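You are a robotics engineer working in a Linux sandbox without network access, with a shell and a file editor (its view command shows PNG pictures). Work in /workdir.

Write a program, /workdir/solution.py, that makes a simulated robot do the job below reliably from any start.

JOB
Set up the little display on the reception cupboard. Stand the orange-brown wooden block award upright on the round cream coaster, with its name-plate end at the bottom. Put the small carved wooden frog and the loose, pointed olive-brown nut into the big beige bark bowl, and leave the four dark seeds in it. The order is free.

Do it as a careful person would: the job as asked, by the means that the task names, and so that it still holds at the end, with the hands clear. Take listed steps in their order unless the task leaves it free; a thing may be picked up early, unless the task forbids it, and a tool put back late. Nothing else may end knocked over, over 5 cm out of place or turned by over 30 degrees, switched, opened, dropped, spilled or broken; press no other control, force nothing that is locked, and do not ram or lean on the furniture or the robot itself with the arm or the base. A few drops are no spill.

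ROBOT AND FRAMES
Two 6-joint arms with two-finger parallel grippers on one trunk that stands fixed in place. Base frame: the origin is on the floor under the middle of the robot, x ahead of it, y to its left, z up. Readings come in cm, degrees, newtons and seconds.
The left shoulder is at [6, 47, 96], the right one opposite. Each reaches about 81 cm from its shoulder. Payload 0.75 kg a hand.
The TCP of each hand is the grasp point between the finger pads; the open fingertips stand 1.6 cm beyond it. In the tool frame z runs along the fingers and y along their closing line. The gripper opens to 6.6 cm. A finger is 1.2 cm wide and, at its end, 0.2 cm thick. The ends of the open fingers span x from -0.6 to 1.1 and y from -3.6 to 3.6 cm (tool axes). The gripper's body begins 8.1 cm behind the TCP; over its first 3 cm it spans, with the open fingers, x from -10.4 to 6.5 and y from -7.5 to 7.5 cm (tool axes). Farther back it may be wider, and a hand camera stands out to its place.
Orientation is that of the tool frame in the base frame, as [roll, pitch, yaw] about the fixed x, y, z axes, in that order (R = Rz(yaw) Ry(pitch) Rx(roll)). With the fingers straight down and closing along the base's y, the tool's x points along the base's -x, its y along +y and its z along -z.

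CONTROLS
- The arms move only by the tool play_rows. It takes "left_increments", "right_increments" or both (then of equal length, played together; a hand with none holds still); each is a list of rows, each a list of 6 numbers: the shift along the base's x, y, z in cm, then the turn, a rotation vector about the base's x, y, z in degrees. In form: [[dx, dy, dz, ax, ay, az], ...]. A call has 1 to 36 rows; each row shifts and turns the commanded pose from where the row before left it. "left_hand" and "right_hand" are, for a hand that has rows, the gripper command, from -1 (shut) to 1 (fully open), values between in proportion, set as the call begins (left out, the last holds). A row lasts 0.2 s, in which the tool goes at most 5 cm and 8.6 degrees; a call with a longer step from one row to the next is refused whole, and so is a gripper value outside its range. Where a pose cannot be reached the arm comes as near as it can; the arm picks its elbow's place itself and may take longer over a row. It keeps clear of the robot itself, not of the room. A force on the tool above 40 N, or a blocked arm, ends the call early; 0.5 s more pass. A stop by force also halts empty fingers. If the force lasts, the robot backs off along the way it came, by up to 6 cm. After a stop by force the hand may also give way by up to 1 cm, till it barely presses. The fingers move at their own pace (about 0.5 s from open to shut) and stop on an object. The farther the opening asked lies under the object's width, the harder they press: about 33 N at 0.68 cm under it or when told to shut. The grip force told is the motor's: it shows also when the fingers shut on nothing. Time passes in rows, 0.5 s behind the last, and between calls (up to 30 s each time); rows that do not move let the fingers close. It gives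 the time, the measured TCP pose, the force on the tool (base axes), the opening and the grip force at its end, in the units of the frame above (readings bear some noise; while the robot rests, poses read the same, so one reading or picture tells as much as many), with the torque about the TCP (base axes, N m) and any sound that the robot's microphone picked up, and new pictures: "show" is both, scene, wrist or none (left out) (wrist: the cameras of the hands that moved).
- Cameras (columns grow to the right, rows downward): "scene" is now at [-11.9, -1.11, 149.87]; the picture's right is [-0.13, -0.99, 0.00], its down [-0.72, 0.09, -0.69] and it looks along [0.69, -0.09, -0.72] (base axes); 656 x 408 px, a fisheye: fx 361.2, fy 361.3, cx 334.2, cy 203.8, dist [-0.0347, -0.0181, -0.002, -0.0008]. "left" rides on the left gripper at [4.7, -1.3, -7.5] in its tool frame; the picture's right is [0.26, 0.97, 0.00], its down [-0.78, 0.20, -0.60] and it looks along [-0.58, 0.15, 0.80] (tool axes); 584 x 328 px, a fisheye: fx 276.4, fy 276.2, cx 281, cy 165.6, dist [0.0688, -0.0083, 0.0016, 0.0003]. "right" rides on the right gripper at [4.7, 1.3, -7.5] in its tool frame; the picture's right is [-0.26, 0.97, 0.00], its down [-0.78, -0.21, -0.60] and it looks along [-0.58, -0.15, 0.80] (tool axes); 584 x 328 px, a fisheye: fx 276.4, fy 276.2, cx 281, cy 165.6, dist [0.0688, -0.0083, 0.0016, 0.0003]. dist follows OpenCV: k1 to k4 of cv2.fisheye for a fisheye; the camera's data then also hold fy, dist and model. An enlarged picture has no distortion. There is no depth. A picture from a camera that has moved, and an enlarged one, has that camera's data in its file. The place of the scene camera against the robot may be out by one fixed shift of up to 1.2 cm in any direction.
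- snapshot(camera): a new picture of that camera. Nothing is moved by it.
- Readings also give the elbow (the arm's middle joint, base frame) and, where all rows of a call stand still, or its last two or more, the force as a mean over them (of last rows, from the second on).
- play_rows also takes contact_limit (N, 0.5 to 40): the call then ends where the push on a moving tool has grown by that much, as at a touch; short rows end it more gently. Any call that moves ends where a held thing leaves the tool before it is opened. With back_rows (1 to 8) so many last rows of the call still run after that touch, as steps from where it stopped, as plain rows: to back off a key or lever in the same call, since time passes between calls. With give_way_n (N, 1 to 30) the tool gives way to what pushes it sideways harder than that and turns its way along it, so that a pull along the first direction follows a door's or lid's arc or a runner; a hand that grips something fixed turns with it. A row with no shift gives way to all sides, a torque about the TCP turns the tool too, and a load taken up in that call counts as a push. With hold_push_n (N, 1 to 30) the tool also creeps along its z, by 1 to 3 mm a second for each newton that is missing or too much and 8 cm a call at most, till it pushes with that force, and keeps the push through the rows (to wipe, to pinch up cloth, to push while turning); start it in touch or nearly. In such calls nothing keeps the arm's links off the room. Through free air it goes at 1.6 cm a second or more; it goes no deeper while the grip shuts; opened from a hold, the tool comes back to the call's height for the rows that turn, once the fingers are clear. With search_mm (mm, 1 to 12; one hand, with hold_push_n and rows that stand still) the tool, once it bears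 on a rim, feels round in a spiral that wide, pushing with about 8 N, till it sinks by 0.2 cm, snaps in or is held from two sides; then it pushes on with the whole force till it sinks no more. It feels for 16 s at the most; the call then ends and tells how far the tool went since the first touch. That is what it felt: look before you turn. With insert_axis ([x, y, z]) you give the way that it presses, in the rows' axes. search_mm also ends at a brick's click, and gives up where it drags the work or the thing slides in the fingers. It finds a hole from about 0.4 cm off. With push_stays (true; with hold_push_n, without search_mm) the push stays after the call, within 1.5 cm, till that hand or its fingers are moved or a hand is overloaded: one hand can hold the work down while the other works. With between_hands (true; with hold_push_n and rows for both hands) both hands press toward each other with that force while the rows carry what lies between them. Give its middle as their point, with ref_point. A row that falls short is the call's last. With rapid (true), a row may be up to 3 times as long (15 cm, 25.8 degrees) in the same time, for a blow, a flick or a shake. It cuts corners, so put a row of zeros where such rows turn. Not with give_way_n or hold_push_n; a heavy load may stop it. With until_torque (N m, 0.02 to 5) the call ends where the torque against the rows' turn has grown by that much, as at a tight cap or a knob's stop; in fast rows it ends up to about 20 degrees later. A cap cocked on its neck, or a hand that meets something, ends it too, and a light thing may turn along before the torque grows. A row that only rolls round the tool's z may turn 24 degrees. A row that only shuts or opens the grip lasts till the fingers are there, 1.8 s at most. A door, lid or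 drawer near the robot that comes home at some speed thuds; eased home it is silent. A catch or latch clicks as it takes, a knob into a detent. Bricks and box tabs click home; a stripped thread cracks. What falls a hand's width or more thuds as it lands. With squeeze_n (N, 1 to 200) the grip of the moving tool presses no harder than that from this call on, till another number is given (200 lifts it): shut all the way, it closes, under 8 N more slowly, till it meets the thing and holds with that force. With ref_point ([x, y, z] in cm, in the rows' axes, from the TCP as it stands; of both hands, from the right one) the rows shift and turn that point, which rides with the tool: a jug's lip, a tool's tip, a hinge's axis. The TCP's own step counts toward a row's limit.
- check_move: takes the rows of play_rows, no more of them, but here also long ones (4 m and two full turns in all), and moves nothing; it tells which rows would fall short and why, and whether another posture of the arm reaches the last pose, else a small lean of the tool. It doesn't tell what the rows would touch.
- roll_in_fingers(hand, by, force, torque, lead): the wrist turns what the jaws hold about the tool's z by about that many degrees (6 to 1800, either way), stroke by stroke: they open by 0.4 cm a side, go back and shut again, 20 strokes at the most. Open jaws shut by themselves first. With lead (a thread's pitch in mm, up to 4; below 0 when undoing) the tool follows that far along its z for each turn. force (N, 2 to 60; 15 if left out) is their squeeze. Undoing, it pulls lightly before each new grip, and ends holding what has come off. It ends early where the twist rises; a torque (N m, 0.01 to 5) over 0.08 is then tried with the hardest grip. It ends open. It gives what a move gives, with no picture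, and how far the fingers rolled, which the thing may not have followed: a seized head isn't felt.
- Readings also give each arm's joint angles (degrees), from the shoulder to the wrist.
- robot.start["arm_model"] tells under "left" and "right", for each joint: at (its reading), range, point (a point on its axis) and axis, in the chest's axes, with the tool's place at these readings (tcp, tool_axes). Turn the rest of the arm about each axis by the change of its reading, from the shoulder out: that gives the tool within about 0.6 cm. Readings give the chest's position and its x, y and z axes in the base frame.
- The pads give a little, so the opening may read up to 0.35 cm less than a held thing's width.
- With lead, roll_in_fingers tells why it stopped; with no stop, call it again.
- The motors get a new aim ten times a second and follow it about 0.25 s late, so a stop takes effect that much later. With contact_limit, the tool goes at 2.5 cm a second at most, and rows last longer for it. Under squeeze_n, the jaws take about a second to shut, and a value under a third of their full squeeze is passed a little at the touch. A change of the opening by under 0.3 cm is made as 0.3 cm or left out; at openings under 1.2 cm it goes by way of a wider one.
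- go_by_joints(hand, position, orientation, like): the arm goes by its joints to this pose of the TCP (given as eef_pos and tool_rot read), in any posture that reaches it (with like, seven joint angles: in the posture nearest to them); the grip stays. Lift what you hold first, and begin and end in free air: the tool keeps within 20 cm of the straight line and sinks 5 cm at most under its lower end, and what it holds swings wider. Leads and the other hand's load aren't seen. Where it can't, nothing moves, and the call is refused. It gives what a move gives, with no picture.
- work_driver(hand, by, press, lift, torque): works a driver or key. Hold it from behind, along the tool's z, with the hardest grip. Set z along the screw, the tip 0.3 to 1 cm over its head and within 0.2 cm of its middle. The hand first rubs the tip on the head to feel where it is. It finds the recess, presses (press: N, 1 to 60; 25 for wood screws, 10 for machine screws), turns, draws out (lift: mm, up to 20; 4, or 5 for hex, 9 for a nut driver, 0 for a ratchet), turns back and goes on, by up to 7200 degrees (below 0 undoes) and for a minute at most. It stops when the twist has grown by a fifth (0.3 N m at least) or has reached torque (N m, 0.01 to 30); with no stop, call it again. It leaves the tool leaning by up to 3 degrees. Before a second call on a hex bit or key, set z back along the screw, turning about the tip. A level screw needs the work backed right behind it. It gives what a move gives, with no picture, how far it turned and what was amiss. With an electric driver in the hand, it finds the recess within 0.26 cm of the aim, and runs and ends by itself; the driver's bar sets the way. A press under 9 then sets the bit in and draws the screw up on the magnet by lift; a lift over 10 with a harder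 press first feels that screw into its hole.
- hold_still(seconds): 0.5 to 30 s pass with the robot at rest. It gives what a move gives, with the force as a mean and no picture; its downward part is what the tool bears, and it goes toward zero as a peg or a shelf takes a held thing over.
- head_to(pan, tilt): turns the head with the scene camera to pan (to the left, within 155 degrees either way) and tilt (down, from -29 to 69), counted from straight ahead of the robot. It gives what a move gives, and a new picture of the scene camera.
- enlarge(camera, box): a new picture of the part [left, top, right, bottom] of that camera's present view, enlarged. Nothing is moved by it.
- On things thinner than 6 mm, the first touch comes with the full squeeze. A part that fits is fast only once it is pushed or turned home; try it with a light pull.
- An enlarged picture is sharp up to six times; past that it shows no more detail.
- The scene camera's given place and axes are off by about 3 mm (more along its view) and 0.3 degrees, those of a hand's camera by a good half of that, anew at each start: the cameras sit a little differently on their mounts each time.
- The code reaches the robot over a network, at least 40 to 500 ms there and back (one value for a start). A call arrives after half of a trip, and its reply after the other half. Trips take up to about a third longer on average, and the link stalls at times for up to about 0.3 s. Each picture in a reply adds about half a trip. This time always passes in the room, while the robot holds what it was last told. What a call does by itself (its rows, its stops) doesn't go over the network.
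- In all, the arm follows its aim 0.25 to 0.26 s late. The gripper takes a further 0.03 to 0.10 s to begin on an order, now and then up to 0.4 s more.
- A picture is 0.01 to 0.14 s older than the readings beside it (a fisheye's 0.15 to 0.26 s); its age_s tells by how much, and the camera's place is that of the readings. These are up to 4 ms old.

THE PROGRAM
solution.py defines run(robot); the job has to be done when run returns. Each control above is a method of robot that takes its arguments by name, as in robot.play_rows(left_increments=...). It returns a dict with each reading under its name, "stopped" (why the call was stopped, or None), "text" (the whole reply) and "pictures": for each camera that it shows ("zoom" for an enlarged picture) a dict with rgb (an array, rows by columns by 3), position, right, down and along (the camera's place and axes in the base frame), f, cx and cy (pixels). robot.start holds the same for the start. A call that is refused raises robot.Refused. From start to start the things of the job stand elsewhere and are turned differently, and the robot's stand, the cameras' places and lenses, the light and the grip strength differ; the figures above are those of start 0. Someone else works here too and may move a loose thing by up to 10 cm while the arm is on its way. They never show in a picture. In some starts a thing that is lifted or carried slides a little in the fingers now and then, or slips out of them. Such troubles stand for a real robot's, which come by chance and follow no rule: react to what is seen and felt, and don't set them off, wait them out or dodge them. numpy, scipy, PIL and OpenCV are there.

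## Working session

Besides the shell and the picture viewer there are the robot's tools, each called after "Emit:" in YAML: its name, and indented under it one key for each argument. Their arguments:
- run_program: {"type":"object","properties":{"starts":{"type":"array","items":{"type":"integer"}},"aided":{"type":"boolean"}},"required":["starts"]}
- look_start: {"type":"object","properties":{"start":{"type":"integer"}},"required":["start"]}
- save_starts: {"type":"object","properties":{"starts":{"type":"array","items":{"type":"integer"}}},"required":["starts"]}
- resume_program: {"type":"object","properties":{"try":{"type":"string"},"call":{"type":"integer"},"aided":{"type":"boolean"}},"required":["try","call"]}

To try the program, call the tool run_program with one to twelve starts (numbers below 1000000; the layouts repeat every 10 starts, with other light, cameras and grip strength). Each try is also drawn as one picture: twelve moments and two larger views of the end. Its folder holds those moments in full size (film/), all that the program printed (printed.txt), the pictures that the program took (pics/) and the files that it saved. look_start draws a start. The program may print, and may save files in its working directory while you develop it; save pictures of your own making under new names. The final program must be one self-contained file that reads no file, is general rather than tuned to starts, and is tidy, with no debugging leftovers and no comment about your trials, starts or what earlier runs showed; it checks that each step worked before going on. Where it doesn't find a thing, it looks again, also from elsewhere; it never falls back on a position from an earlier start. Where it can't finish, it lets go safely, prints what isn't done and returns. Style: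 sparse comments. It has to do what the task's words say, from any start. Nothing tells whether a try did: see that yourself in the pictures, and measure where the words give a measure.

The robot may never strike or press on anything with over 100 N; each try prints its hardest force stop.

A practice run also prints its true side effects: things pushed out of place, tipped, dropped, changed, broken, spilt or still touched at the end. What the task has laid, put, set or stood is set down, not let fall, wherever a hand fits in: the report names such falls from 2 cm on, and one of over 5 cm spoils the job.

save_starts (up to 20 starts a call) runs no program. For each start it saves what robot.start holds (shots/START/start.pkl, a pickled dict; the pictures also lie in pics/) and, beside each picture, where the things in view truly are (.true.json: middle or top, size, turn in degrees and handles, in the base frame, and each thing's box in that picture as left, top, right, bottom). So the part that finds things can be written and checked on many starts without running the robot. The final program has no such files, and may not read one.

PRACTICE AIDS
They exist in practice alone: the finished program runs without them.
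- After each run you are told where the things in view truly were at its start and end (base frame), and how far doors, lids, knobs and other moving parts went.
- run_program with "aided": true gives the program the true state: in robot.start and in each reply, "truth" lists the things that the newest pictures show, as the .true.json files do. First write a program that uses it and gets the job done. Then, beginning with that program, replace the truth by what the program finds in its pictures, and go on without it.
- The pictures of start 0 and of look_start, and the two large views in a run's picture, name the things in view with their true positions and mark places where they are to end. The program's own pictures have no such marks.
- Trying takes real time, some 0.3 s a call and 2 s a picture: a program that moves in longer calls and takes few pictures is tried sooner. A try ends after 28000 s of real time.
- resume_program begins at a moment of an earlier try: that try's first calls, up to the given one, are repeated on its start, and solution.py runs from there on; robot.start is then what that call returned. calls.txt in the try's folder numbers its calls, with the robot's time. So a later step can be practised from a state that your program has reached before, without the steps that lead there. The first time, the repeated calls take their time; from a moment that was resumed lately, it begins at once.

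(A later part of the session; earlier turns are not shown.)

```bash
cd /workdir && cat src/00_head.py src/10_shapes.py src/20_vision.py
```

```text
"""Sets up the display on the reception cupboard: award on the coaster, frog and nut in the bowl.

Things are found by fitting their outlines to the head camera's pictures. Near a thing, the hand
camera is fitted to that map, which gives the hand's true pose. Lengths are in cm, angles in degrees.
"""
import collections
import itertools

import cv2
import numpy as np
from scipy.spatial.transform import Rotation

TOP = 70.0
UP = np.array([0.0, 0.0, 1.0])
DOWN = np.diag([-1.0, 1.0, -1.0])


def turn(*vector):
    vector = vector[0] if len(vector) == 1 else vector
    return Rotation.from_rotvec(vector, degrees=True).as_matrix()


def rotvec(rot):
    return Rotation.from_matrix(rot).as_rotvec(degrees=True)


def norm(v):
    return np.linalg.norm(v, axis=-1)


def unit(v):
    return v / (norm(v)[..., None] + 1e-9)


def grid(*axes):
    return np.stack(np.meshgrid(*axes, indexing='ij'), -1).reshape(-1, len(axes)).astype(float)


def spreads(*values):
    return np.diag(np.square(values) + 1e-8)


def span(low, high, step):
    return np.arange(low, high + step / 2, step)


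# ---------------------------------------------------------------- shapes
# outline(eye) gives points, tangents and weights of the edges seen from the eye; distance(points)
# is the signed distance to the surface. Both are in the shape's own frame.

def box_distance(points, half):
    q = np.abs(points) - half
    return norm(np.maximum(q, 0)) + np.minimum(q.max(-1), 0)


def ring(radius, z, count, weight=1.0):
    a = np.arange(count) * 2 * np.pi / count
    c, s = np.cos(a), np.sin(a)
    return (np.stack([radius * c, radius * s, z + 0 * a], 1), np.stack([-s, c, 0 * a], 1),
            np.full(count, weight))


def joined(parts):
    return tuple(np.concatenate(column) for column in zip(*parts))


class Prism:
    """A bevelled board: a clockwise x-z profile, drawn out along y."""

    def __init__(self, profile, thickness, bevel, spacing):
        profile = np.array(profile, float)
        self.half = np.array([np.ptp(profile[:, 0]), thickness, np.ptp(profile[:, 1])]) / 2
        self.bevel = bevel
        corners = np.insert(profile, 1, 0, axis=1)
        normals = np.cross(unit(np.roll(corners, -1, 0) - corners), [0, 1, 0])
        before = np.roll(normals, 1, 0)
        corners = corners - bevel * (normals + before) / (1 + (normals * before).sum(1))[:, None]
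        side = np.array([0, 1.0, 0])
        depth = side * (thickness / 2 - bevel)
        edges = []
        for a, b, n, m in zip(corners, np.roll(corners, -1, 0), normals, before):
            edges += [(a + depth, b + depth, n, side), (a - depth, b - depth, n, -side)]
            if np.cross(m, n)[1] > 0:
                edges.append((a - depth, a + depth, n, m))
        rows = []
        for a, b, n, m in edges:
            count = max(1, round(norm(b - a) / spacing))
            rows += [(a + (b - a) * (i + 0.5) / count, unit(b - a), n, m) for i in range(count)]
        self.points, self.tangents, self.first, self.second = map(np.array, zip(*rows))
        self.core = np.vstack([0.6 * corners, [0, 0, 0]])
        faces = [self.core + s * side * thickness / 2 for s in (1, -1)]
        self.skin = np.vstack([self.points + bevel * unit(self.first + self.second), *faces])

    def outline(self, eye):
        look = unit(eye - self.points)
        one, two = (look * self.first).sum(1) > 0, (look * self.second).sum(1) > 0
        rim, seen = one != two, one | two
        mean = unit(self.first + self.second)
        across = unit(np.cross(self.tangents, look))
        across *= np.sign((across * mean).sum(1))[:, None]
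        points = self.points + self.bevel * np.where(rim[:, None], across, mean)
        return points[seen], self.tangents[seen], np.where(rim, 1.0, 0.45)[seen]

    def distance(self, points):
        return box_distance(points, self.half)


class Lump:
    """A union of ellipsoids, each given by its centre and half axes, longest along x."""

    def __init__(self, half, lobes, count):
        self.half, self.lobes, self.count = np.array(half), np.array(lobes, float), count
        self.core = np.vstack([c + s * 0.4 * np.diag(h) for c, h in self.lobes[:1] for s in (1, -1)])
        self.skin = np.vstack([ring(r, z, 12)[0] for r, z in ((1, 0.3), (0.5, 1), (0.5, -1))]) * self.half

    def outline(self, eye):
        parts = []
        for i, (centre, half) in enumerate(self.lobes):
            toward = (eye - centre) / half
            far = max(norm(toward), 1.1)
            u = unit(np.cross(toward, [0.31, 0.52, 0.01]))
            frame = np.stack([u, np.cross(unit(toward), u), unit(toward)]) * half
            points, tangents, weights = ring(np.sqrt(1 - far ** -2), 1 / far, self.count - i * self.count // 4)
            points, keep = points @ frame + centre, weights > 0
            for c, h in np.delete(self.lobes, i, 0):
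                keep &= norm(np.cross((points - c) / h, unit((eye - points) / h))) > 1
            parts.append((points[keep], unit(tangents @ frame)[keep], weights[keep]))
        return joined(parts)

    def distance(self, points):
        girth = self.half[1]
        return norm(np.maximum(np.abs(points) - [self.half[0] - girth, 0, 0], 0)) - girth


class Disc:
    half = np.array([4.0, 4.0, 0.25])
    core = ring(3.0, 0.25, 8)[0]

    def outline(self, eye):
        return ring(3.97, 0.2, 40)

    def distance(self, points):
        flat = np.stack([norm(points[..., :2]), points[..., 2]], -1)
        return box_distance(flat, self.half[1:])


class Bowl:
    half = np.array([13.1, 13.1, 3.9])
    core = ring(11.8, 3.7, 24)[0]
    wall = ((12.35, 3.85), (13.0, -0.7))
    floor = 1.2

    def outline(self, eye):
        parts = [ring(11.45, 3.9, 48, 0.7)]
        for radius, z in self.wall:
            points, tangents, weights = ring(radius, z, 48, 0.5)
            keep = weights > 0
            for other, height in self.wall:
                crossing = points + (eye - points) * (height - z) / (eye[2] - z)
                keep &= norm(crossing[:, :2]) > other - 0.01
            parts.append((points[keep], tangents[keep], weights[keep]))
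        return joined(parts)

    def distance(self, points):
        out, z = norm(points[..., :2]) - 12.2, points[..., 2]
        taper = (out > 0) * 0.15 * np.clip(z + 0.7, 0, 4.6)
        wall = box_distance(np.stack([out + taper, z], -1), np.array([0.25, 3.2])) - 0.75
        return np.minimum(wall, box_distance(np.stack([out + 1.0, z + 2.7], -1), np.array([1.0, 1.0])))


class Cupboard:
    """Origin on the top's front edge, x toward the screen that hangs over the top."""
    half = np.zeros(3)
    screen, sill = 27.3, 10.0
    lines = ((0, 0, 1.0), (screen, sill, 1.0), (screen, sill + 4.3, 0.7))

    def outline(self, eye):
        y = span(-36, 36, 2.0)
        return joined([(np.stack([x + 0 * y, y, z + 0 * y], 1), np.tile([0, 1.0, 0], (len(y), 1)),
                        weight + 0 * y) for x, z, weight in self.lines])

    def distance(self, points):
        gap = np.stack([self.screen - points[..., 0], self.sill - points[..., 2]], -1)
        return norm(np.maximum(gap, 0)) + np.minimum(gap.max(-1), 0)


SHAPES = {
    'award': Prism([(-3.7, -6.25), (-3.7, 6.25), (3.7, 6.25), (3.7, -6.25)], 3.95, 0.4, 1.0),
    'frog': Prism([(-3.8, -2.5), (-2.75, 0.3), (0.5, 1.5), (1.45, 2.5), (2.65, 2.3), (3.8, 0.95),
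                   (2.2, -0.6), (3.15, -2.5)], 2.45, 0.2, 0.6),
    'nut': Lump((2.55, 1.4, 1.2), [((0.05, -0.08, 0.55), (2.5, 1.3, 0.38)),
                                   ((-0.2, 0.14, -0.1), (2.1, 1.27, 1.2)),
                                   ((1.1, 0.5, -0.7), (0.85, 0.6, 0.7))], 44),
    'seed': Lump((1.9, 1.9, 1.3), [((0, 0, 0), (1.8, 1.8, 1.3))], 16),
    'coaster': Disc(),
    'bowl': Bowl(),
    'cupboard': Cupboard(),
}


class Thing:
    def __init__(self, kind, pos, rot=np.eye(3), score=0.0):
        self.kind, self.shape = kind, SHAPES[kind]
        self.pos, self.rot, self.score = np.array(pos, float), rot, score

    def at(self, pos, rot=None):
        return Thing(self.kind, pos, self.rot if rot is None else rot, self.score)

    def moved(self, rot, shift, pivot=0):
        return self.at(rot @ (self.pos - pivot) + pivot + shift, rot @ self.rot)

    def nudged(self, motion, pivot):
        return self.moved(turn(motion[3:]), motion[:3], pivot)

    def seen_from(self, pos, rot):
        return self.at((self.pos - pos) @ rot, rot.T @ self.rot)

    def local(self, points):
        return (points - self.pos) @ self.rot

    def outline(self, eye):
        points, tangents, weights = self.shape.outline(self.local(eye))
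        return points @ self.rot.T + self.pos, tangents @ self.rot.T, weights

    def distance(self, points):
        return self.shape.distance(self.local(points))

    @property
    def skin(self):
        return self.shape.skin @ self.rot.T + self.pos

    @property
    def yaw(self):
        return np.degrees(np.arctan2(self.rot[1, 0], self.rot[0, 0]))


# ---------------------------------------------------------------- pictures

class View:
    """One picture with its camera; `blind` marks the pixels that the robot itself covers."""
    BINS = 12

    def __init__(self, picture):
        self.pos = np.array(picture['position'], float)
        axes = np.stack([picture[k] for k in ('right', 'down', 'along')], 1)
        self.rot = Rotation.from_matrix(axes).as_matrix()
        self.focal = np.array([picture['f'], picture.get('fy', picture['f'])])
        self.centre = np.array([picture['cx'], picture['cy']])
        self.dist = picture.get('dist')
        self.rgb = picture['rgb']
        self.size = np.array(self.rgb.shape[1::-1])
        self.blind = np.zeros(self.rgb.shape[:2], bool)
        self.log = np.log(cv2.GaussianBlur(self.rgb.astype(np.float32), (0, 0), 1.0) + 12)
        self.responses = {}

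    def carry(self, pos, rot, new_pos, new_rot):
        change = new_rot @ rot.T
        self.pos, self.rot = new_pos + change @ (self.pos - pos), change @ self.rot

    def project(self, points):
        c = (points - self.pos) @ self.rot
        if self.dist is None:
            return c[..., :2] / np.maximum(c[..., 2:], 1e-3) * self.focal + self.centre
        r = np.hypot(c[..., 0], c[..., 1]) + 1e-9
        angle = np.minimum(np.arctan2(r, c[..., 2]), 1.6)
        bent = angle * np.polyval([*self.dist[::-1], 1], angle * angle)
        return c[..., :2] * (bent / r)[..., None] * self.focal + self.centre

    def pixels(self, uv):
        """Rows, columns, and whether the picture shows the room there."""
        u, v = np.rint(uv[..., 0]).astype(np.int32), np.rint(uv[..., 1]).astype(np.int32)
        column, row = np.clip(u, 2, self.size[0] - 3), np.clip(v, 2, self.size[1] - 3)
        return row, column, (u == column) & (v == row) & ~self.blind[row, column]

    def normals(self, points, tangents):
        along = unit(self.project(points + 0.05 * tangents) - self.project(points))
        return np.stack([-along[..., 1], along[..., 0]], -1)

    def scale(self, point):
        return self.focal[0] / norm(point - self.pos)

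    def edge_maps(self, image, blur, least):
        sharp = cv2.GaussianBlur(image, (0, 0), blur) - 0.8 * cv2.GaussianBlur(image, (0, 0), 5 * blur)
        gx, gy = (np.atleast_3d(cv2.Sobel(sharp, -1, *d, scale=1 / 8)) for d in ((1, 0), (0, 1)))
        xx, yy, xy = (cv2.GaussianBlur(g.sum(2), (0, 0), 1.2) for g in (gx * gx, gy * gy, gx * gy))
        power = np.hypot(xx - yy, 2 * xy)
        strength = np.where(self.blind, 0, power / (power + max(9 * np.median(power), least)))
        doubled = np.arctan2(2 * xy, xx - yy)
        return np.array([strength * np.maximum(np.cos(doubled - 2 * np.pi * i / self.BINS), 0) ** 3
                         for i in range(self.BINS)], np.float32)

    def response(self, slack):
        """Per edge direction: how much of a sharp edge lies within `slack` pixels, from 0 to 1."""
        slack = int(np.clip(round(slack), 1, 9))
        if 0 not in self.responses:
            self.responses[0] = np.maximum(self.edge_maps(self.log, 0.8, 6e-5),
                                           self.edge_maps(self.log[..., 0] - self.log[..., 1], 2.0, 3e-6))
        if slack not in self.responses:
            disc = cv2.getStructuringElement(cv2.MORPH_ELLIPSE, (2 * slack + 1,) * 2)
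            self.responses[slack] = np.stack([cv2.blur(cv2.dilate(r, disc), (slack | 1,) * 2)
                                              for r in self.responses[0]])
        return self.responses[slack]

    def support(self, points, normals, weights, slack):
        """Mean edge response under each set of points, and the share of them that is in sight."""
        row, column, seen = self.pixels(self.project(points))
        bins = np.rint(np.arctan2(normals[..., 1], normals[..., 0]) / np.pi * self.BINS).astype(int)
        weight = seen * weights
        total = (self.response(slack)[bins % self.BINS, row, column] * weight).sum(-1)
        return total / (weight.sum(-1) + 1e-6), weight.sum(-1) / (weights.sum() + 1e-6)

    def nearest_edges(self, uv, normals, reach):
        """Offset along each normal to the likeliest edge, and how clear that edge is."""
        steps = np.arange(-reach - 1, reach + 2)
        sideways = np.stack([normals[:, 1], -normals[:, 0]], 1)
        profile = 0
        for shift in (-2, 0, 2):
            at = ((uv + shift * sideways)[:, None] + steps[:, None] * normals[:, None]).astype(np.float32)
            profile = profile + cv2.remap(self.log, at[..., 0], at[..., 1], cv2.INTER_LINEAR,
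                                          borderMode=cv2.BORDER_REPLICATE) / 3
        slope = norm(np.gradient(profile, axis=1))
        mid = slope[:, 1:-1]
        clear = mid ** 2 / (mid ** 2 + 0.025 ** 2) * self.pixels(at[:, 1:-1])[2]
        clear *= (mid >= slope[:, :-2]) & (mid >= slope[:, 2:])
        best = np.argmax(clear * np.exp(-(steps[1:-1] / reach) ** 2), 1)
        i = np.arange(len(uv))
        a, b, c = slope[i, best], slope[i, best + 1], slope[i, best + 2]
        return steps[best + 1] + np.clip((a - c) / (2 * (a - 2 * b + c) - 1e-9), -0.5, 0.5), clear[i, best]


def hidden(points, eye, things):
    """Which points have one of the things between them and the eye."""
    rays = points[:, None] + unit(eye - points)[:, None] * span(0.9, 22, 0.7)[:, None]
    blocked = np.zeros(len(points), bool)
    near = span(0.9, 22, 0.7) < norm(eye - points)[:, None]
    for thing in things:
        blocked |= ((thing.distance(rays) < 0) & near).any(1)
    return blocked


def edges_of(view, things, others=()):
    """The outlines of the things, without what the view cannot show of them."""
    parts = []
    for thing in things:
        points, tangents, weights = thing.outline(view.pos)
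        rest = [t for t in (*things, *others) if t is not thing and t.kind not in ('cupboard', 'coaster')]
        keep = ~hidden(points, view.pos, rest)
        parts.append((points[keep], tangents[keep], weights[keep]))
    return joined(parts)


def align(view, things, pivot, doubt, reaches, others=(), motion=np.zeros(6)):
    """Fits one rigid motion of the things (shift, turn about the pivot) to the picture's edges.

    `doubt` is the covariance expected of the motion; returns the motion and the edges' information matrix.
    """
    prior, known = np.linalg.inv(doubt), np.zeros((6, 6))
    for reach in reaches:
        points, tangents, weights = edges_of(view, [t.nudged(motion, pivot) for t in things], others)
        uv = view.project(points)
        seen = view.pixels(uv)[2]
        if seen.sum() < 8:
            break
        points, uv, weights = points[seen], uv[seen], weights[seen]
        normals = view.normals(points, tangents[seen])
        offsets, clear = view.nearest_edges(uv, normals, reach)
        pull = np.stack([((view.project(points + 0.01 * e) - uv) * normals).sum(1) * 100 for e in np.eye(3)], 1)
        jacobian = np.hstack([pull, np.radians(np.cross(points - pivot - motion[:3], pull))])
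        step = np.zeros(6)
        for width in (0.8 * reach, 0.5 * reach, 0.35 * reach):
            w = 0.1 * weights * clear / (1 + ((offsets - jacobian @ step) / max(width, 1)) ** 2) ** 2
            known = jacobian.T @ (w[:, None] * jacobian)
            step = np.linalg.solve(known + prior, jacobian.T @ (w * offsets) - prior @ motion)
        motion = np.r_[motion[:3] + step[:3], rotvec(turn(step[3:]) @ turn(motion[3:]))]
    return motion, known


def backing(view, things, others=(), slack=2):
    points, tangents, weights = edges_of(view, things, others)
    return view.support(points, view.normals(points, tangents), weights, slack)[0]


Fit = collections.namedtuple('Fit', 'score motion known')
DRAWS = np.random.default_rng(0).normal(size=(6, 1500, 6)) * np.linspace(0.5, 1.7, 6)[:, None, None]


def register(view, things, pivot, doubt, slack=2):
    """Searches among the likely motions for the one that lays the things onto the picture."""
    points, tangents, weights = edges_of(view, things)
    seen = np.flatnonzero(view.pixels(view.project(points))[2])
    if len(seen) < 12:
        return Fit(0.0, np.zeros(6), np.zeros((6, 6)))
    seen = seen[::1 + len(seen) // 130]
    normals = view.normals(points[seen], tangents[seen])
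    root, fits = np.linalg.cholesky(doubt), []
    reaches = [round(slack * k) for k in (5, 4, 3, 2.5, 2, 1.5, 1.5)]
    for draws in DRAWS:
        motions = draws @ root.T
        moved = (points[seen] - pivot) @ turn(motions[:, 3:]).swapaxes(1, 2) + pivot + motions[:, None, :3]
        score, share = view.support(moved, normals, weights[seen], 2.5 * slack)
        best = np.argmax(score * np.minimum(share / 0.75, 1) - 0.004 * norm(draws) ** 2)
        motion, known = align(view, things, pivot, doubt, reaches, motion=motions[best])
        score = backing(view, [t.nudged(motion, pivot) for t in things], slack=slack)
        fits.append(Fit(score - 0.005 * norm(np.linalg.solve(root, motion)) ** 2, motion, known))
    return max(fits, key=lambda fit: fit.score)


def refined(view, thing, doubt, reaches, others=()):
    return thing.nudged(align(view, [thing], thing.pos, doubt, reaches, others)[0], thing.pos)


def finger_points(width):
    """Corners of the two fingers, in the tool frame."""
    section = ((1.6, 0.6, 0, 0.2), (-3.5, 2.1, 0.3, 2.5), (-5.2, 2.9, 0.5, 2.8), (-7.0, 2.2, 0.7, 2.8))
    return np.array([[[(sx * x, side * (width / 2 + y), z) for sx, y in
                       ((-1, inner), (1, inner), (1, outer), (-1, outer))]
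                      for z, x, inner, outer in section] for side in (-1, 1)])


def silhouette(view, *hulls):
    mask = np.zeros(view.blind.shape, np.uint8)
    for points in hulls:
        cv2.fillConvexPoly(mask, cv2.convexHull(view.project(points).astype(np.int32)), 1)
    return mask


def finger_mask(view, pos, rot, width):
    return silhouette(view, *(np.vstack([near + (far - near) * share for share in shares]) @ rot.T + pos
                              for finger in finger_points(width) for near, far in itertools.pairwise(finger)
                              for shares in itertools.pairwise(np.linspace(0, 1, 4))))


def widened(mask, by):
    return cv2.dilate(mask, np.ones((2 * by + 1,) * 2, np.uint8)) > 0
```

```bash
cd /workdir && cat src/30_find.py src/40_arm.py
```

```text
# ---------------------------------------------------------------- finding things

# Red over green, green over blue and brightness (logarithms, against the cupboard's top), with spreads.
COLOURS = {
    'award': ((0.0, 0.02, 0.0), (0.14, 0.15, 1.0)),
    'frog': ((0.0, 0.02, 0.0), (0.13, 0.14, 0.8)),
    'nut': ((-0.165, -0.08, -0.25), (0.07, 0.11, 0.4)),
    'seed': ((-0.15, -0.28, -0.75), (0.14, 0.14, 0.45)),
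    'coaster': ((-0.28, -0.16, 0.42), (0.09, 0.10, 0.4)),
    'bowl': ((-0.23, -0.16, 0.35), (0.11, 0.13, 0.6)),
}
FALLEN = {
    'award': [turn(90, 0, 0), turn(0, 90, 0)],
    'frog': [turn(90, 0, 0), turn(-90, 0, 0), turn(0, -152.4, 0), turn(0, 100.7, 0)],
    'nut': [turn(180, 0, 0)],
}
YAWS = {'award': span(0, 172, 7.5), 'frog': span(0, 350, 10), 'nut': span(0, 340, 20)}
GOOD = {'award': 0.55, 'frog': 0.52, 'nut': 0.4, 'seed': 0.45, 'coaster': 0.5, 'bowl': 0.4}
FLAT = spreads(1, 1, 0, 0, 0, 12)


def top_points(cupboard, step, near=1.0, far=36.0):
    """A grid on the cupboard's top, by depth from its front edge."""
    return grid(span(near, far, step), span(-48, 48, step), [0]) @ cupboard.rot.T + cupboard.pos


def take_colours(view, world):
    """Sets the picture's colours against those of the bare top."""
    log = view.log
    colours = np.stack([log[..., 0] - log[..., 1], log[..., 1] - log[..., 2], log.mean(2)], -1)
    points = top_points(world['cupboard'], 1.5, 2, 27)
    points = points[~hidden(points, view.pos, [t for k, t in world.items() if k != 'cupboard'])]
    row, column, seen = view.pixels(view.project(points))
    samples = colours[row, column][seen]
    wood = samples[(samples[:, 0] > 0.28) & (samples[:, 1] > 0.2)]
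    if len(wood) < 25:
        wood = colours[(colours[..., 0] > 0.33) & (colours[..., 1] > 0.25)]
    view.colours = colours - (np.median(wood, 0) if len(wood) else [0.41, 0.37, np.median(log)])


def find_clutter(views, cupboard):
    """Points of the top that lie under something that is not brown."""
    points, covered = top_points(cupboard, 1.5, 2, 26), False
    for view in views:
        row, column, seen = view.pixels(view.project(points))
        covered = covered | seen & (view.colours[row, column, 0] < -0.3)
    return points[covered]


def colour_match(view, kind, points):
    row, column, seen = view.pixels(view.project(points))
    mean, spread = COLOURS[kind]
    leeway = 1.0 if view.dist is None else 1.5  # sheen shifts the colours in a hand camera's close view
    match = 1 / (1 + (norm((view.colours[row, column] - mean) / spread) / leeway) ** 6)
    return (match * seen).sum(-1) / (seen.sum(-1) + 1e-6)


def rate(view, thing, others):
    """How well the picture bears the thing out (0 to 1), and the share of its outline in sight."""
    points, tangents, weights = edges_of(view, [thing], others)
    if len(points) < 4:
        return 0.0, 0.0
    score, share = view.support(points, view.normals(points, tangents), weights,
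                                0.15 * view.scale(thing.pos))
    share *= weights.sum() / thing.outline(view.pos)[2].sum()
    core = thing.shape.core @ thing.rot.T + thing.pos
    core = core[~hidden(core, view.pos, [t for t in others if t.kind != 'coaster'])]
    return score * np.sqrt(colour_match(view, thing.kind, core)), share


def reaches_for(view, thing, first=0.6):
    """Search widths in pixels that narrow down from `first` cm."""
    return [max(3, round(first * view.scale(thing.pos) * k)) for k in (1, 0.8, 0.6, 0.45, 0.3, 0.3)]


def rest_height(kind, rot):
    shape = SHAPES[kind]
    if kind == 'frog':
        return shape.bevel - (shape.points @ rot[2]).min()
    return np.abs(rot[2]) @ shape.half


def find(view, kind, places, rots, others, step=0.6):
    """The best fit of a thing resting at one of the places in one of the orientations, or None."""
    shape = SHAPES[kind]
    lifted = places + UP * shape.half.min()
    keep = view.pixels(view.project(lifted))[2]
    for other in others:
        if other.kind not in ('cupboard', 'coaster') and kind not in ('bowl', 'coaster'):
            keep &= other.distance(lifted) > 0.5 * shape.half[1]
    places = places[keep]
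    if kind in ('nut', 'seed'):
        places = places[colour_match(view, kind, (places + UP * 1.5)[:, None]) > 0.3]
    if kind in ('nut', 'seed', 'frog'):
        places = places[~hidden(places + UP * 2, view.pos, [t for t in others if t.kind != 'coaster'])]
    tiles = np.floor(places[:, :2] / min(16, norm(places - view.pos).min(initial=99) / 3)) @ [1000, 1]
    guesses = []
    for tile in np.unique(tiles):
        here = places[tiles == tile]
        middle = here.mean(0)
        slack = 0.7 * step * view.scale(middle)
        for rot in rots:
            thing = Thing(kind, middle + UP * rest_height(kind, rot), rot)
            points, tangents, weights = (a[::1 + (kind in ('award', 'frog'))] for a in thing.outline(view.pos))
            offsets = (here - middle)[:, None]
            score, share = view.support(points + offsets, view.normals(points, tangents), weights, slack)
            score *= np.minimum(share / 0.7, 1)
            best = np.argsort(-score)[:12]
            score = score[best] * np.sqrt(colour_match(view, kind, shape.core @ rot.T + thing.pos + offsets[best]))
            guesses.append(Thing(kind, thing.pos + offsets[best[np.argmax(score)], 0], rot, score.max()))
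    fits = []
    for guess in sorted(guesses, key=lambda t: -t.score)[:8]:
        fit = refined(view, guess, FLAT, reaches_for(view, guess), others)
        score, share = rate(view, fit, others)
        fit.score = score * min(share / 0.6, 1)
        fits.append(fit)
    return max(fits, key=lambda t: t.score, default=None)


def find_cupboard(views):
    poses = grid(span(20, 55, 0.4), span(-24, 24, 0.75))
    guesses = [Thing('cupboard', (x, 0, TOP), turn(0, 0, yaw)) for x, yaw in poses]
    local, _, weights = SHAPES['cupboard'].outline(None)
    points = local @ np.array([t.rot.T for t in guesses]) + np.array([t.pos for t in guesses])[:, None]
    score = sum(v.support(points, v.normals(points, np.array([t.rot[:, 1] for t in guesses])[:, None]),
                          weights, 2)[0] for v in views) / len(views)
    best = guesses[np.argmax(score)]
    fits = [refined(v, best, spreads(1, 0, 0, 0, 0, 2), (4, 3, 3)) for v in views]
    return Thing('cupboard', np.mean([t.pos for t in fits], 0), turn(0, 0, np.mean([t.yaw for t in fits])),
                 score.max())


def rotations(kind, rests):
    return [turn(0, 0, yaw) @ rest for rest in rests for yaw in YAWS.get(kind, [0])]


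def bowl_floor(bowl, step):
    offsets = grid(span(-11, 11, step), span(-11, 11, step), [Bowl.floor - Bowl.half[2]])
    return bowl.pos + offsets[norm(offsets[:, :2]) < 10.6]


def best_of(views, kind, places, rots, others, step=0.6):
    fits = [find(v, kind, places, rots, others, step) for v in views]
    return max((t for t in fits if t and t.score > GOOD[kind]), key=lambda t: t.score, default=None)


def find_on_top(views, kind, world, touched=False):
    others = [t for k, t in world.items() if k != kind]
    places = top_points(world['cupboard'], 0.6)
    if 'bowl' in world and kind != 'bowl':
        places = places[norm((places - world['bowl'].pos)[:, :2]) > 12]
    fit = best_of(views, kind, places, rotations(kind, [np.eye(3)]), others)
    if kind in FALLEN and (touched or fit is None or fit.score < GOOD[kind] + 0.12):
        fallen = best_of(views, kind, places, rotations(kind, FALLEN[kind]), others)
        if fallen and (fit is None or fallen.score > fit.score + 0.03):
            fit = fallen
    return fit


def find_seeds(views, world):
    """Adds to the map those of the four seeds that it lacks."""
    for i in range(sum(t.kind == 'seed' for t in world.values()), 4):
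        seed = best_of(views, 'seed', bowl_floor(world['bowl'], 0.6), [np.eye(3)], [*world.values()])
        if seed is None:
            break
        world[f'seed {i}'] = seed


# ---------------------------------------------------------------- arms

class Trouble(Exception):
    """A step did not go as it should."""


UPPER_ARM, FOREARM, HAND, CRANK = 30.594, 30.0, 20.0, np.arctan2(6, 30)
LINK = np.array([[0, 0, -1.0], [0, 1, 0], [1, 0, 0]])
FRICTION = np.array([0.15, 1.25, 0.35, 0.05, 0.15, 0.1])
OPEN = 6.6
# Longest shift and turn in one row.
FAST, CARRY, SLOW, CREEP = (3.5, 7.0), (1.5, 4.0), (0.9, 3.0), (0.3, 1.5)
# A load that has slid this far out of the fingers is set down and taken anew.
SLIDE = {'award': 0.6, 'frog': 1.5, 'nut': 1.2}
# Errors of the six joints and of the map's place: the part that lasts, and the part that differs from look to look.
LASTING = spreads(1.2, 0.6, 0.8, 4.0, 2.0, 2.0, 0.6, 0.6, 0.3)
PASSING = spreads(0.15, 0.1, 0.15, 0.5, 0.5, 0.5, 0.25, 0.25, 0.1)


def angle_between(a, b):
    return np.degrees(np.arccos(np.clip(((a * b).sum((-2, -1)) - 1) / 2, -1, 1)))


def swing(a, b, shares):
    return turn(shares[:, None] * rotvec(b @ a.T)) @ a


def forward(joints):
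    """The tool's pose, from the shoulder."""
    pan, lift, elbow = np.radians(joints[..., :3]).T
    upper = Rotation.from_euler('ZY', np.stack([pan, lift + CRANK], -1))
    forearm = Rotation.from_euler('ZY', np.stack([pan, lift + elbow - np.pi / 2], -1))
    rot = (forearm * Rotation.from_euler('XYX', joints[..., 3:], degrees=True)).as_matrix() @ LINK.T
    return upper.apply([0, 0, UPPER_ARM]) + forearm.apply([FOREARM, 0, 0]) + HAND * rot[..., 2], rot


def inverse(pos, rot):
    x, y, z = np.moveaxis(pos - HAND * rot[..., 2], -1, 0)
    far = np.minimum(np.sqrt(x * x + y * y + z * z), UPPER_ARM + FOREARM - 0.01)
    pan = np.arctan2(y, x)
    lift = (np.arctan2(np.hypot(x, y), z) - CRANK
            - np.arccos((UPPER_ARM ** 2 + far ** 2 - FOREARM ** 2) / (2 * UPPER_ARM * far)))
    elbow = CRANK + np.arccos((far ** 2 - UPPER_ARM ** 2 - FOREARM ** 2) / (2 * UPPER_ARM * FOREARM))
    forearm = Rotation.from_euler('ZY', np.stack([pan, lift + elbow - np.pi / 2], -1)).as_matrix()
    m = forearm.swapaxes(-1, -2) @ rot @ LINK
    return np.degrees(np.stack([pan, lift, elbow, np.arctan2(m[..., 1, 0], -m[..., 2, 0]),
                                np.arccos(np.clip(m[..., 0, 0], -1, 1)),
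                                np.arctan2(m[..., 0, 1], m[..., 0, 2])], -1))


class Arm:
    """Poses are true ones, in the map; `errors` leads there from what the motors read."""

    def __init__(self, robot, side):
        self.robot, self.side = robot, side
        self.sign = 1 if side == 'left' else -1
        self.shoulder = np.array([6.0, 47 * self.sign, 96])
        self.errors, self.lasting, self.doubt, self.located = np.zeros(9), np.zeros(9), LASTING, False
        self.lead = np.zeros(6)
        self.load, self.goal, self.engaged = None, None, False
        self.held_width = self.held_depth = self.held_cover = 0.0
        self.read(robot.start)

    def read(self, reply):
        self.read_pos = np.array(reply[self.side + '_eef_pos'], float)
        self.read_rot = Rotation.from_euler('xyz', reply[self.side + '_tool_rot'], degrees=True).as_matrix()
        self.angles = inverse(self.read_pos - self.shoulder, self.read_rot)
        self.width = reply[self.side + '_gripper_width']
        self.pos, self.rot = self.poses(self.angles)

    @property
    def held(self):
        return self.load.moved(self.rot, self.pos)

    @property
    def has_slid(self):
        return self.load.pos[2] - self.held_depth > SLIDE[self.load.kind]

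    @property
    def upward(self):
        """Up, but along the finger pads."""
        return unit(UP - self.rot[:, 1] * self.rot[2, 1])

    def joints(self, pos, rot):
        return inverse(pos - self.shoulder - self.errors[6:], rot) - self.errors[:6]

    def poses(self, joints):
        pos, rot = forward(joints + self.errors[:6])
        return pos + self.shoulder + self.errors[6:], rot

    def play(self, rows, **options):
        reply = self.robot.play_rows(**{self.side + '_increments': np.round(rows, 4).tolist()}, **options)
        self.read(reply)
        if reply['stopped']:
            self.lead = np.zeros(6)
        if self.load and self.width < 0.55 * self.held_width:
            kind, self.load = self.load.kind, None
            raise Trouble(f'the {kind} slipped out of the fingers')
        if reply['stopped']:
            raise Trouble(f'the {self.side} arm was stopped: {reply["stopped"]}')

    def follow(self, pos, rot, pace):
        """Goes along the poses, leading each joint by as much as its friction holds it back."""
        pos, rot = np.vstack([self.pos, pos]), np.concatenate([[self.rot], rot])
        path = np.unwrap(self.joints(pos, rot), period=360, axis=0)
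        steps = np.max([norm(np.diff(pos, axis=0)) / pace[0], angle_between(rot[1:], rot[:-1]) / pace[1],
                        np.abs(np.diff(path, axis=0)).max(1) / pace[1]], 0)
        clock = np.r_[0, np.cumsum(steps + 1e-6)]
        count = int(clock[-1] + min(clock[-1], 2)) + 1
        speeds = np.minimum(np.minimum(np.arange(1, count + 1) / 2, np.arange(count, 0, -1) / 4), 1)
        ticks = np.r_[0, np.cumsum(speeds), speeds.sum()] * clock[-1] / speeds.sum()
        path = np.stack([np.interp(ticks, clock, joint) for joint in path.T], 1)
        aims, lead = [path[0] + self.lead], self.lead
        for before, here in itertools.pairwise(path):
            lead = np.clip(lead + 15 * (here - before), -FRICTION, FRICTION)
            aims.append(here + lead)
        pos, rot = forward(np.array(aims))
        rows = np.hstack([np.diff(pos, axis=0), rotvec(rot[1:] @ rot[:-1].swapaxes(1, 2))])
        parts = np.ceil(np.maximum(norm(rows[:, :3]) / 4.8, norm(rows[:, 3:]) / 8.4) + 1e-6).astype(int)
        rows = np.repeat(rows / parts[:, None], parts, axis=0)
        for chunk in np.array_split(rows, 1 + (len(rows) - 1) // 36):
            self.play(chunk)
        self.lead = lead

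    def line(self, pos, rot, pace):
        shares = np.linspace(0, 1, 13)[1:]
        self.follow(self.pos + shares[:, None] * (pos - self.pos), swing(self.rot, rot, shares), pace)

    def rise(self, by):
        self.line(self.pos + by * self.upward, self.rot, SLOW)

    def reach(self, pos, rot, within, tries=3):
        """Goes straight to the pose and makes up what it is left short of it."""
        self.line(pos, rot, SLOW)
        for _ in range(tries):
            if not within < norm(pos - self.pos) < 2.5:
                break
            self.line(pos, rot, CREEP)
        if norm(pos - self.pos) > 1.0:
            raise Trouble(f'the {self.side} hand ended {norm(pos - self.pos):.1f} cm off its aim')

    def lower(self, most):
        """Goes down until the load is borne: the hand no longer follows, or the load leaves the fingers."""
        aim, rot, step = self.pos, self.rot, 0.6
        for _ in range(round(most / step)):
            height = self.pos[2]
            try:
                self.line(np.r_[aim[:2], height - step], rot, CREEP)
            except Trouble:
                if self.load:
                    raise
                return
            lag = step - (height - self.pos[2])
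            if lag > 0.6 * step:
                self.play([[0, 0, lag, 0, 0, 0]])
                return
        raise Trouble(f'the {self.load.kind} found nothing to rest on')

    def grip(self, width, **options):
        self.play(np.zeros((2, 6)), **{self.side + '_hand': float(np.clip(2 * width / OPEN - 1, -1, 1))}, **options)

    def picture(self):
        """The hand camera's view, placed by the hand's true pose, with the fingers masked."""
        view = View(self.robot.snapshot(camera=self.side)['pictures'][self.side])
        view.carry(self.read_pos, self.read_rot, self.pos, self.rot)
        view.blind = widened(finger_mask(view, self.pos, self.rot, self.width), 7)
        return view

    def cover(self, view):
        """The length of the grey finger pad that the orange award hides from the hand camera."""
        line = grid([0], [self.sign * 2.1], span(-5.5, 1.5, 0.1)) @ self.rot.T + self.pos
        row, column, _ = view.pixels(view.project(line))
        return 0.1 * (view.rgb[row, column] @ [1.0, 0, -1] > 32).sum()

    def sunken_award(self, view):
        held, sunk = self.held, self.held_cover - self.cover(view)
        if sunk < 0.85:
            return held
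        self.held_cover -= sunk
        return held.at(held.pos - self.upward * sunk)

    def fitted_load(self, view):
        held, axes = self.held, np.kron(np.eye(2), self.rot)
        free, play = (8, 0.6) if held.kind == 'nut' else (1, 0.2)
        doubt = axes @ spreads(0.3, 0.08, 0.3, free, 4, free) @ axes.T + spreads(0, 0, play, 0, 0, 0)
        best, score, guesses = held, max(backing(view, [held], slack=3), 0.3), [held]
        if held.kind == 'frog':
            guesses += [held.at(held.pos - UP * sunk) for sunk in (0.9, 1.8, 2.7)]
            guesses.append(held.at(held.pos, turn(0, 0, 180) @ held.rot))
        for guess in guesses:
            fit = register(view, [guess], self.pos, doubt, 3)
            merit = fit.score - 0.08 * (guess is not held)
            if merit > score:
                best, score = guess.nudged(fit.motion, self.pos), merit
        return best

    def assume(self, errors, view):
        before, self.errors = (self.pos, self.rot), errors
        self.pos, self.rot = self.poses(self.angles)
        view.carry(*before, self.pos, self.rot)

    def locate(self, view, things):
        """Corrects the hand's pose, and the view's, by how the map's things lie in the picture (a Kalman step)."""
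        self.assume(self.lasting, view)
        pos, rot = self.poses(self.angles + 0.1 * np.eye(6))
        effect = np.hstack([10 * np.hstack([pos - self.pos, rotvec(rot @ self.rot.T)]).T, np.eye(6, 3)])
        doubt = self.doubt
        fit = register(view, things, self.pos, effect @ (doubt + PASSING) @ effect.T)
        if fit.score < 0.55 and self.located:
            afresh = register(view, things, self.pos, effect @ (LASTING + PASSING) @ effect.T)
            if afresh.score > max(fit.score + 0.12, 0.55):
                doubt, fit = LASTING, afresh
        if fit.score < (0.35 if self.located else 0.45):
            return
        expected = effect @ (doubt + PASSING) @ effect.T
        gain = effect.T @ np.linalg.inv(expected)
        left = np.linalg.inv(np.linalg.inv(expected) + 0.1 * fit.known)
        self.assume(self.lasting - (doubt + PASSING) @ gain @ fit.motion, view)
        self.lasting = self.lasting - doubt @ gain @ fit.motion
        self.doubt = doubt - doubt @ gain @ (expected - left) @ gain.T @ doubt
        self.located = True
```

```bash
cd /workdir && cat src/50_plan.py
```

```text
# ---------------------------------------------------------------- planning
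# A cost of 0 is easy; from LIMIT on, a pose is not taken.

LIMIT = 12.0
# The room wanted around each kind of thing, and the least that will do.
ROOM = {'cupboard': (2.8, 1.2), 'award': (2.0, 0.8), 'bowl': (1.0, 0.1), 'seed': (0.7, 0.0),
        'frog': (1.2, 0.3), 'nut': (1.2, 0.3), 'coaster': (0.0, -0.6)}
# Rail, the two cameras and the wrist, in the left tool's frame.
BODY = np.vstack([grid([-1.9, 1.9], span(-7.5, 7.5, 2.5), [-8.1, -10.6]), grid([-3.3, 3.3], [-3, 0, 3], [-8.1]),
                  *[grid([x], [-2.3, 0, 2.3], [z]) for x, z in
                    ((-10.5, -10.3), (-11.5, -12.5), (-7.3, -14.4), (-8, -11), (-5.5, -11))],
                  np.vstack([1.4 * np.eye(3), -1.4 * np.eye(3)]) + [5.3, -1.5, -8.7],
                  *[ring(3.4, z, 8)[0] for z in (-14, -18, -22)]])
TIPS = 24
Pinch = collections.namedtuple('Pinch', 'cost point across width')
Grasp = collections.namedtuple('Grasp', 'cost pos rot opening width')


def excess(value, easy, limit):
    """0 up to `easy`, 1 at `limit`, steep beyond."""
    t = np.maximum((value - easy) / (limit - easy), 0)
    return t * t + 25 * np.maximum(t - 1, 0)


def placed(points, pos, rot):
    return points @ rot.swapaxes(-1, -2) + pos[..., None, :]


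def hand_points(arm, width):
    sections = finger_points(width).swapaxes(0, 1)
    tips = [sections[0] + share * (sections[1] - sections[0]) for share in (0, 0.25, 0.5, 0.75)]
    return np.vstack([np.reshape([*tips, *sections[1:]], (-1, 3)), BODY * [1, arm.sign, 1]])


def crowding(points, things, pad=0.0):
    return sum(excess(t.distance(points).min(-1) - pad * (t.kind != 'coaster'), *ROOM[t.kind]) for t in things)


def strain(arm, pos, rot):
    q = arm.joints(pos, rot).T
    stretch = norm(pos - HAND * rot[..., 2] - arm.shoulder - arm.errors[6:])
    return (excess(stretch, 55.5, 58.6) + excess(q[1], 60, 67) + excess(np.abs(q[3]), 120, 160)
            + excess(q[4], 110, 120) + excess(q[4], 28, 14) + excess(np.abs(q[5]), 140, 165))


def pose_cost(arm, pos, rot, width, things, pad=0.0):
    points = placed(hand_points(arm, width), pos, rot)
    deck = box_distance(points - [0, 0, 89], np.array([18, 70, 3])).min(-1)
    return (strain(arm, pos, rot) + crowding(points, things, pad) + excess(deck, 3, 1)
            + excess(points[..., TIPS:, 2].min(-1) - TOP, 1.8, 0.8))


def cheapest(rough, exact, count):
    """Index and cost of the best candidate; `exact` adds to `rough`, and is worked out only where it matters."""
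    order = np.argsort(rough)
    order = order[rough[order] < LIMIT]
    best = (None, LIMIT)
    for start in range(0, len(order), count):
        batch = order[start:start + count]
        if rough[batch[0]] >= best[1]:
            break
        total = rough[batch] + exact(batch)
        if total.min() < best[1]:
            best = (batch[np.argmin(total)], total.min())
    return best


def pinches(thing):
    """Where the thing may be taken, best first."""
    pos, rot = thing.pos, thing.rot
    if thing.kind == 'award':
        return [Pinch(0, pos + 2.25 * rot[:, 2], rot[:, 1], 4.0)]
    if thing.kind == 'nut':
        return [Pinch(0, pos + UP * 0.1, rot[:, 1], 2.8)]
    if abs(rot[2, 1]) > 0.7:
        return [Pinch(0, pos + rot @ [1.4, 0, 0], rot[:, 2], 5.0),
                Pinch(0.8, pos + rot @ [0.2, 0, -0.3], rot[:, 2], 4.6)]
    return [Pinch(0.5 * abs(along) + 0.6 * up, pos + rot @ [0.2, 0, 0] + along * np.cross(rot[:, 1], UP)
                  + UP * (up - 0.2), rot[:, 1], 2.45) for along, up in grid([0, -1.7, 1.7], [0, 1])]


def downward(heading, lean, tilt):
    return Rotation.from_euler('ZYX', np.stack([heading, lean, tilt], 1), degrees=True).as_matrix() @ DOWN


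def grasps(arm, thing, things):
    """The best grasp for each way round and each lean of the hand, cheapest first."""
    extra, point, across, width = map(np.array, zip(*pinches(thing)))
    index, flip, lean, tilt, skew, spare = grid(range(len(extra)), [0, 180], span(-40, 40, 8), span(-18, 18, 6),
                                                span(-84, 84, 12) if thing.kind == 'nut' else [0], [2.6, 1.5]).T
    extra, point, across, width = (a[index.astype(int)] for a in (extra, point, across, width))
    rot = downward(np.degrees(np.arctan2(-across[:, 0], across[:, 1])) + flip + skew, lean, tilt)
    opening = np.minimum(width + spare + np.abs(skew) / 40, OPEN)
    lowest = point[:, 2] + 1.6 * rot[:, 2, 2] - np.abs(rot[:, 2, 0]) * 0.6 - np.abs(rot[:, 2, 1]) * (opening / 2 + 0.2)
    back = np.maximum(thing.pos[2] - rest_height(thing.kind, thing.rot) + 0.4 - lowest, 0) / -rot[:, 2, 2]
    pos = point - back[:, None] * rot[:, :, 2]
    rough = (extra + strain(arm, pos, rot) + 0.6 * (lean / 30) ** 2 + (tilt / 10) ** 2
             + 4.5 * np.sin(np.radians(skew)) ** 2 + 0.6 * (spare < 2) + excess(back, 0.8, 1.35))

    def exact(batch):
        cost = np.zeros(len(batch))
        for wide in np.unique(opening[batch]):
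            same = opening[batch] == wide
            p, r = pos[batch[same]], rot[batch[same]]
            cost[same] = np.max([pose_cost(arm, p - way * r[:, :, 2], r, wide, things) for way in (0, 2, 5)], 0)
        return cost - strain(arm, pos[batch], rot[batch])

    found = []
    for group in np.unique(flip + lean):
        i, cost = cheapest(np.where(flip + lean == group, rough, LIMIT), exact, 24)
        if i is not None:
            found.append(Grasp(cost, pos[i], rot[i], opening[i], width[i]))
    return sorted(found, key=lambda g: g.cost)


def shove(arm, thing, things):
    """Start, end and orientation of the shut fingers that push a hemmed-in thing into the open."""
    heading, lean, tilt, sense = grid(span(0, 350, 10), span(-32, 32, 8), span(-16, 16, 8), [1, -1]).T
    rot, way = downward(heading, lean, tilt), sense[:, None] * turn(heading[:, None] * UP)[:, :, 1]
    behind = ((thing.pos - thing.skin) @ way.T).max(0) + 1.5
    start = np.r_[thing.pos[:2], TOP + 1.2] - 1.6 * rot[:, :, 2] - behind[:, None] * way
    end, goal = start + 6.5 * way, thing.pos + 5 * way
    cupboard = next(t for t in things if t.kind == 'cupboard')
    rough = (0.6 * (lean / 30) ** 2 + (tilt / 10) ** 2 + excess(np.abs(cupboard.local(goal)[:, 0] - 14), 3, 8)
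             + sum(2 * excess(t.distance(goal), 7, 1.5) for t in things if t.kind != 'seed'))

    def exact(batch):
        a, b, r = start[batch], end[batch], rot[batch]
        return np.max([pose_cost(arm, p, r, 0, things) for p in (a - 5 * r[:, :, 2], a, (a + b) / 2, b)], 0)

    i, _ = cheapest(rough, exact, 100)
    if i is None:
        raise Trouble(f'the {thing.kind} can neither be taken nor pushed free')
    return start[i], end[i], rot[i]


def fetch_cost(arm, spots, things):
    """Roughly what it costs the arm to take the thing up again from each of the spots."""
    _, point, across, width = pinches(spots.at(0))[0]
    point = spots.pos + spots.rot @ spots.at(0).local(point) + UP * 0.6
    across = spots.rot @ (across @ spots.rot[0])
    free = np.flatnonzero(spots.cost < LIMIT)
    best = np.full(len(point), 2 * LIMIT)
    for flip, lean in grid([0, 180], span(-30, 30, 15)):
        heading = np.degrees(np.arctan2(-across[:, 0], across[:, 1])) + flip
        rot = turn(heading[:, None] * UP) @ turn(0, lean, 0) @ DOWN
        batch = free[strain(arm, point[free], rot[free]) < best[free]] if len(free) else free
        if len(batch):
            cost = pose_cost(arm, point[batch], rot[batch], min(width + 2.6, OPEN), things, 0.5)
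            best[batch] = np.minimum(best[batch], cost + 0.6 * (lean / 30) ** 2)
    return best


def gripped(thing, pos, rot, width):
    """The thing in the tool's frame, as fingers that close to this width centre and square it."""
    _, point, across, girth = pinches(thing)[0]
    point, across = (point - pos) @ rot, across @ rot
    square = np.degrees(np.cross(across, [0, np.sign(across[1]), 0]))
    if thing.kind == 'nut':
        square = rot[2] * (square @ rot[2]) * (width < girth + 0.5)
    return thing.seen_from(pos, rot).moved(turn(square), [0, -point[1], 0], point)


class Spots:
    """Poses in which a thing may be set down, with what each costs and how high it has to come in."""

    def __init__(self, thing, places, step, things, rise):
        rest = level(thing)
        index, yaw = grid(np.arange(len(places)), np.arange(0, 360, step)).T
        self.thing, self.rise = thing, rise
        self.pos = places[index.astype(int)] + UP * rest_height(thing.kind, rest)
        self.rot = turn(yaw[:, None] * UP) @ rest
        self.cost = crowding(placed(thing.shape.skin[::2], self.pos, self.rot), things)

    def at(self, i):
        return self.thing.at(self.pos[i], self.rot[i])

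    def hand(self, i, load):
        rot = self.rot[i] @ load.rot.T
        return self.pos[i] - rot @ load.pos, rot


def level(thing):
    """The resting orientation that is nearest to the thing's own."""
    rest = max([np.eye(3), *FALLEN[thing.kind]], key=lambda r: r[2] @ thing.rot[2])
    return turn(np.degrees(np.cross(thing.rot @ rest[2], UP))) @ thing.rot


def setting(arm, load, rot, width, spots, things):
    """The best of the spots for a load that is now held with the tool at `rot`: its index and cost."""
    pos, rots = spots.hand(slice(None), load)
    roll = np.abs(arm.joints(pos, rots)[:, 5] - arm.joints(pos.mean(0), rot)[5])
    rough = spots.cost + strain(arm, pos, rots) + 0.3 * (angle_between(rots, rot) / 90) ** 2 + excess(roll, 150, 175)

    def exact(batch):
        p, r = pos[batch], rots[batch]
        rises = span(0, spots.rise + 1, 2)
        return np.max([pose_cost(arm, p + UP * z, r, width + 1.1, things) for z in rises], 0) - strain(arm, p, r)

    return cheapest(rough, exact, 150)


def vantage(arm, point, distance, rot, things):
    """A pose near `rot` from which the hand camera sees the point, that far ahead of the fingers."""
    tilt_x, tilt_y, yaw = grid(span(-30, 30, 10), span(-30, 30, 10), [0, 20, -20, 45, -45, 90, -90, 135, -135, 180]).T
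    rots = turn(np.stack([tilt_x, tilt_y, 0 * yaw], 1)) @ turn(yaw[:, None] * UP) @ rot
    pos = point + rots @ [1.5, 0, -distance]
    rough = strain(arm, pos, rots) + (np.hypot(tilt_x, tilt_y) / 25) ** 2 + np.abs(yaw) / 60

    def exact(batch):
        p, r = pos[batch], rots[batch]
        sight = point + np.linspace(0.1, 1, 14)[:, None] * (p + r @ [4.7, 0, -7.5] - point)[:, None]
        blocked = sum(t.distance(sight).min(-1) < 0.7 for t in things if t.distance(point) > 0.7)
        return pose_cost(arm, p, r, OPEN, things, 1.0 if arm.located else 2.0) - strain(arm, p, r) + 5 * blocked

    i, _ = cheapest(rough, exact, 60)
    if i is None:
        raise Trouble(f'the {arm.side} hand finds no place to look from')
    return pos[i], rots[i]


def route(arm, start, end, load, width, things):
    """Poses along a clear way, or None; a load is kept low, most of all near the edge of the top."""
    shares = np.linspace(0, 1, 33)
    timings = np.array([shares, np.clip(2 * shares - 1, 0, 1), np.clip(2 * shares, 0, 1)])
    first, last = arm.joints(*start), arm.joints(*end)
    turns = [swing(start[1], end[1], t) if load else arm.poses(first + t[:, None] * (last - first))[1]
             for t in timings]
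    cupboard = next(t for t in things if t.kind == 'cupboard')
    bends = [start[0] + np.outer(legs, end[0] - start[0]) + detour
             for detour in grid([0, -4, -9, -15, 4, 8], [0, -5, 5, -10, 10], [0, 3, 7, 13, 17])
             for legs in ((0, 1), (0.33, 0.67), (0, 0.5), (0.5, 1))[:4 if detour.any() else 1]]
    if load and end[0][2] > start[0][2] + 2:
        bends += [(low, [*low[:2], end[0][2]]) for low in start[0] + grid(span(0, 15, 3), span(-12, 12, 3), [0.5])]
    ways = []
    for bend in bends:
        corners = np.vstack([start[0], *bend, end[0]])
        along = np.r_[0, np.cumsum(norm(np.diff(corners, axis=0)) + 1e-6)]
        ways.append((np.stack([np.interp(shares * along[-1], along, c) for c in corners.T], 1), along[-1]))
    paths, lengths = map(np.array, zip(*ways))
    rough = 0.04 * lengths
    if load:
        harm = (2.0 if load.kind == 'award' else 0.2) + np.clip(2 - cupboard.local(paths)[..., 0] / 8, 0, 1)
        rough += (harm * (paths[..., 2] - min(start[0][2], end[0][2]))).mean(1) * lengths / 25
    rough -= rough.min()

    def exact(batch):
        way, timing = divmod(batch[0], 3)
        path, rots = paths[way], turns[timing]
        pad = 0.3 * np.minimum(np.minimum(shares, 1 - shares) * lengths[way], 4 if load else 7)
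        cost = pose_cost(arm, path, rots, width, things, pad)
        if load:
            cost += crowding(placed(load.skin, path, rots), things, pad)
            cost += excess(cupboard.local(path + rots @ load.pos)[:, 0], 4, 1)
        jump = np.abs(np.diff(arm.joints(path, rots), axis=0)).max()
        allowed = np.maximum(cost[0] * np.minimum(2 - 4 * shares, 1), cost[-1] * np.minimum(4 * shares - 2, 1))
        return np.array([(cost - np.maximum(allowed, 0)).max() + LIMIT * (jump > 60)])

    i, _ = cheapest((rough[:, None] + [0, 0.4, 0.4]).ravel(), exact, 1)
    return None if i is None else (paths[i // 3][1:], turns[i % 3][1:])
```

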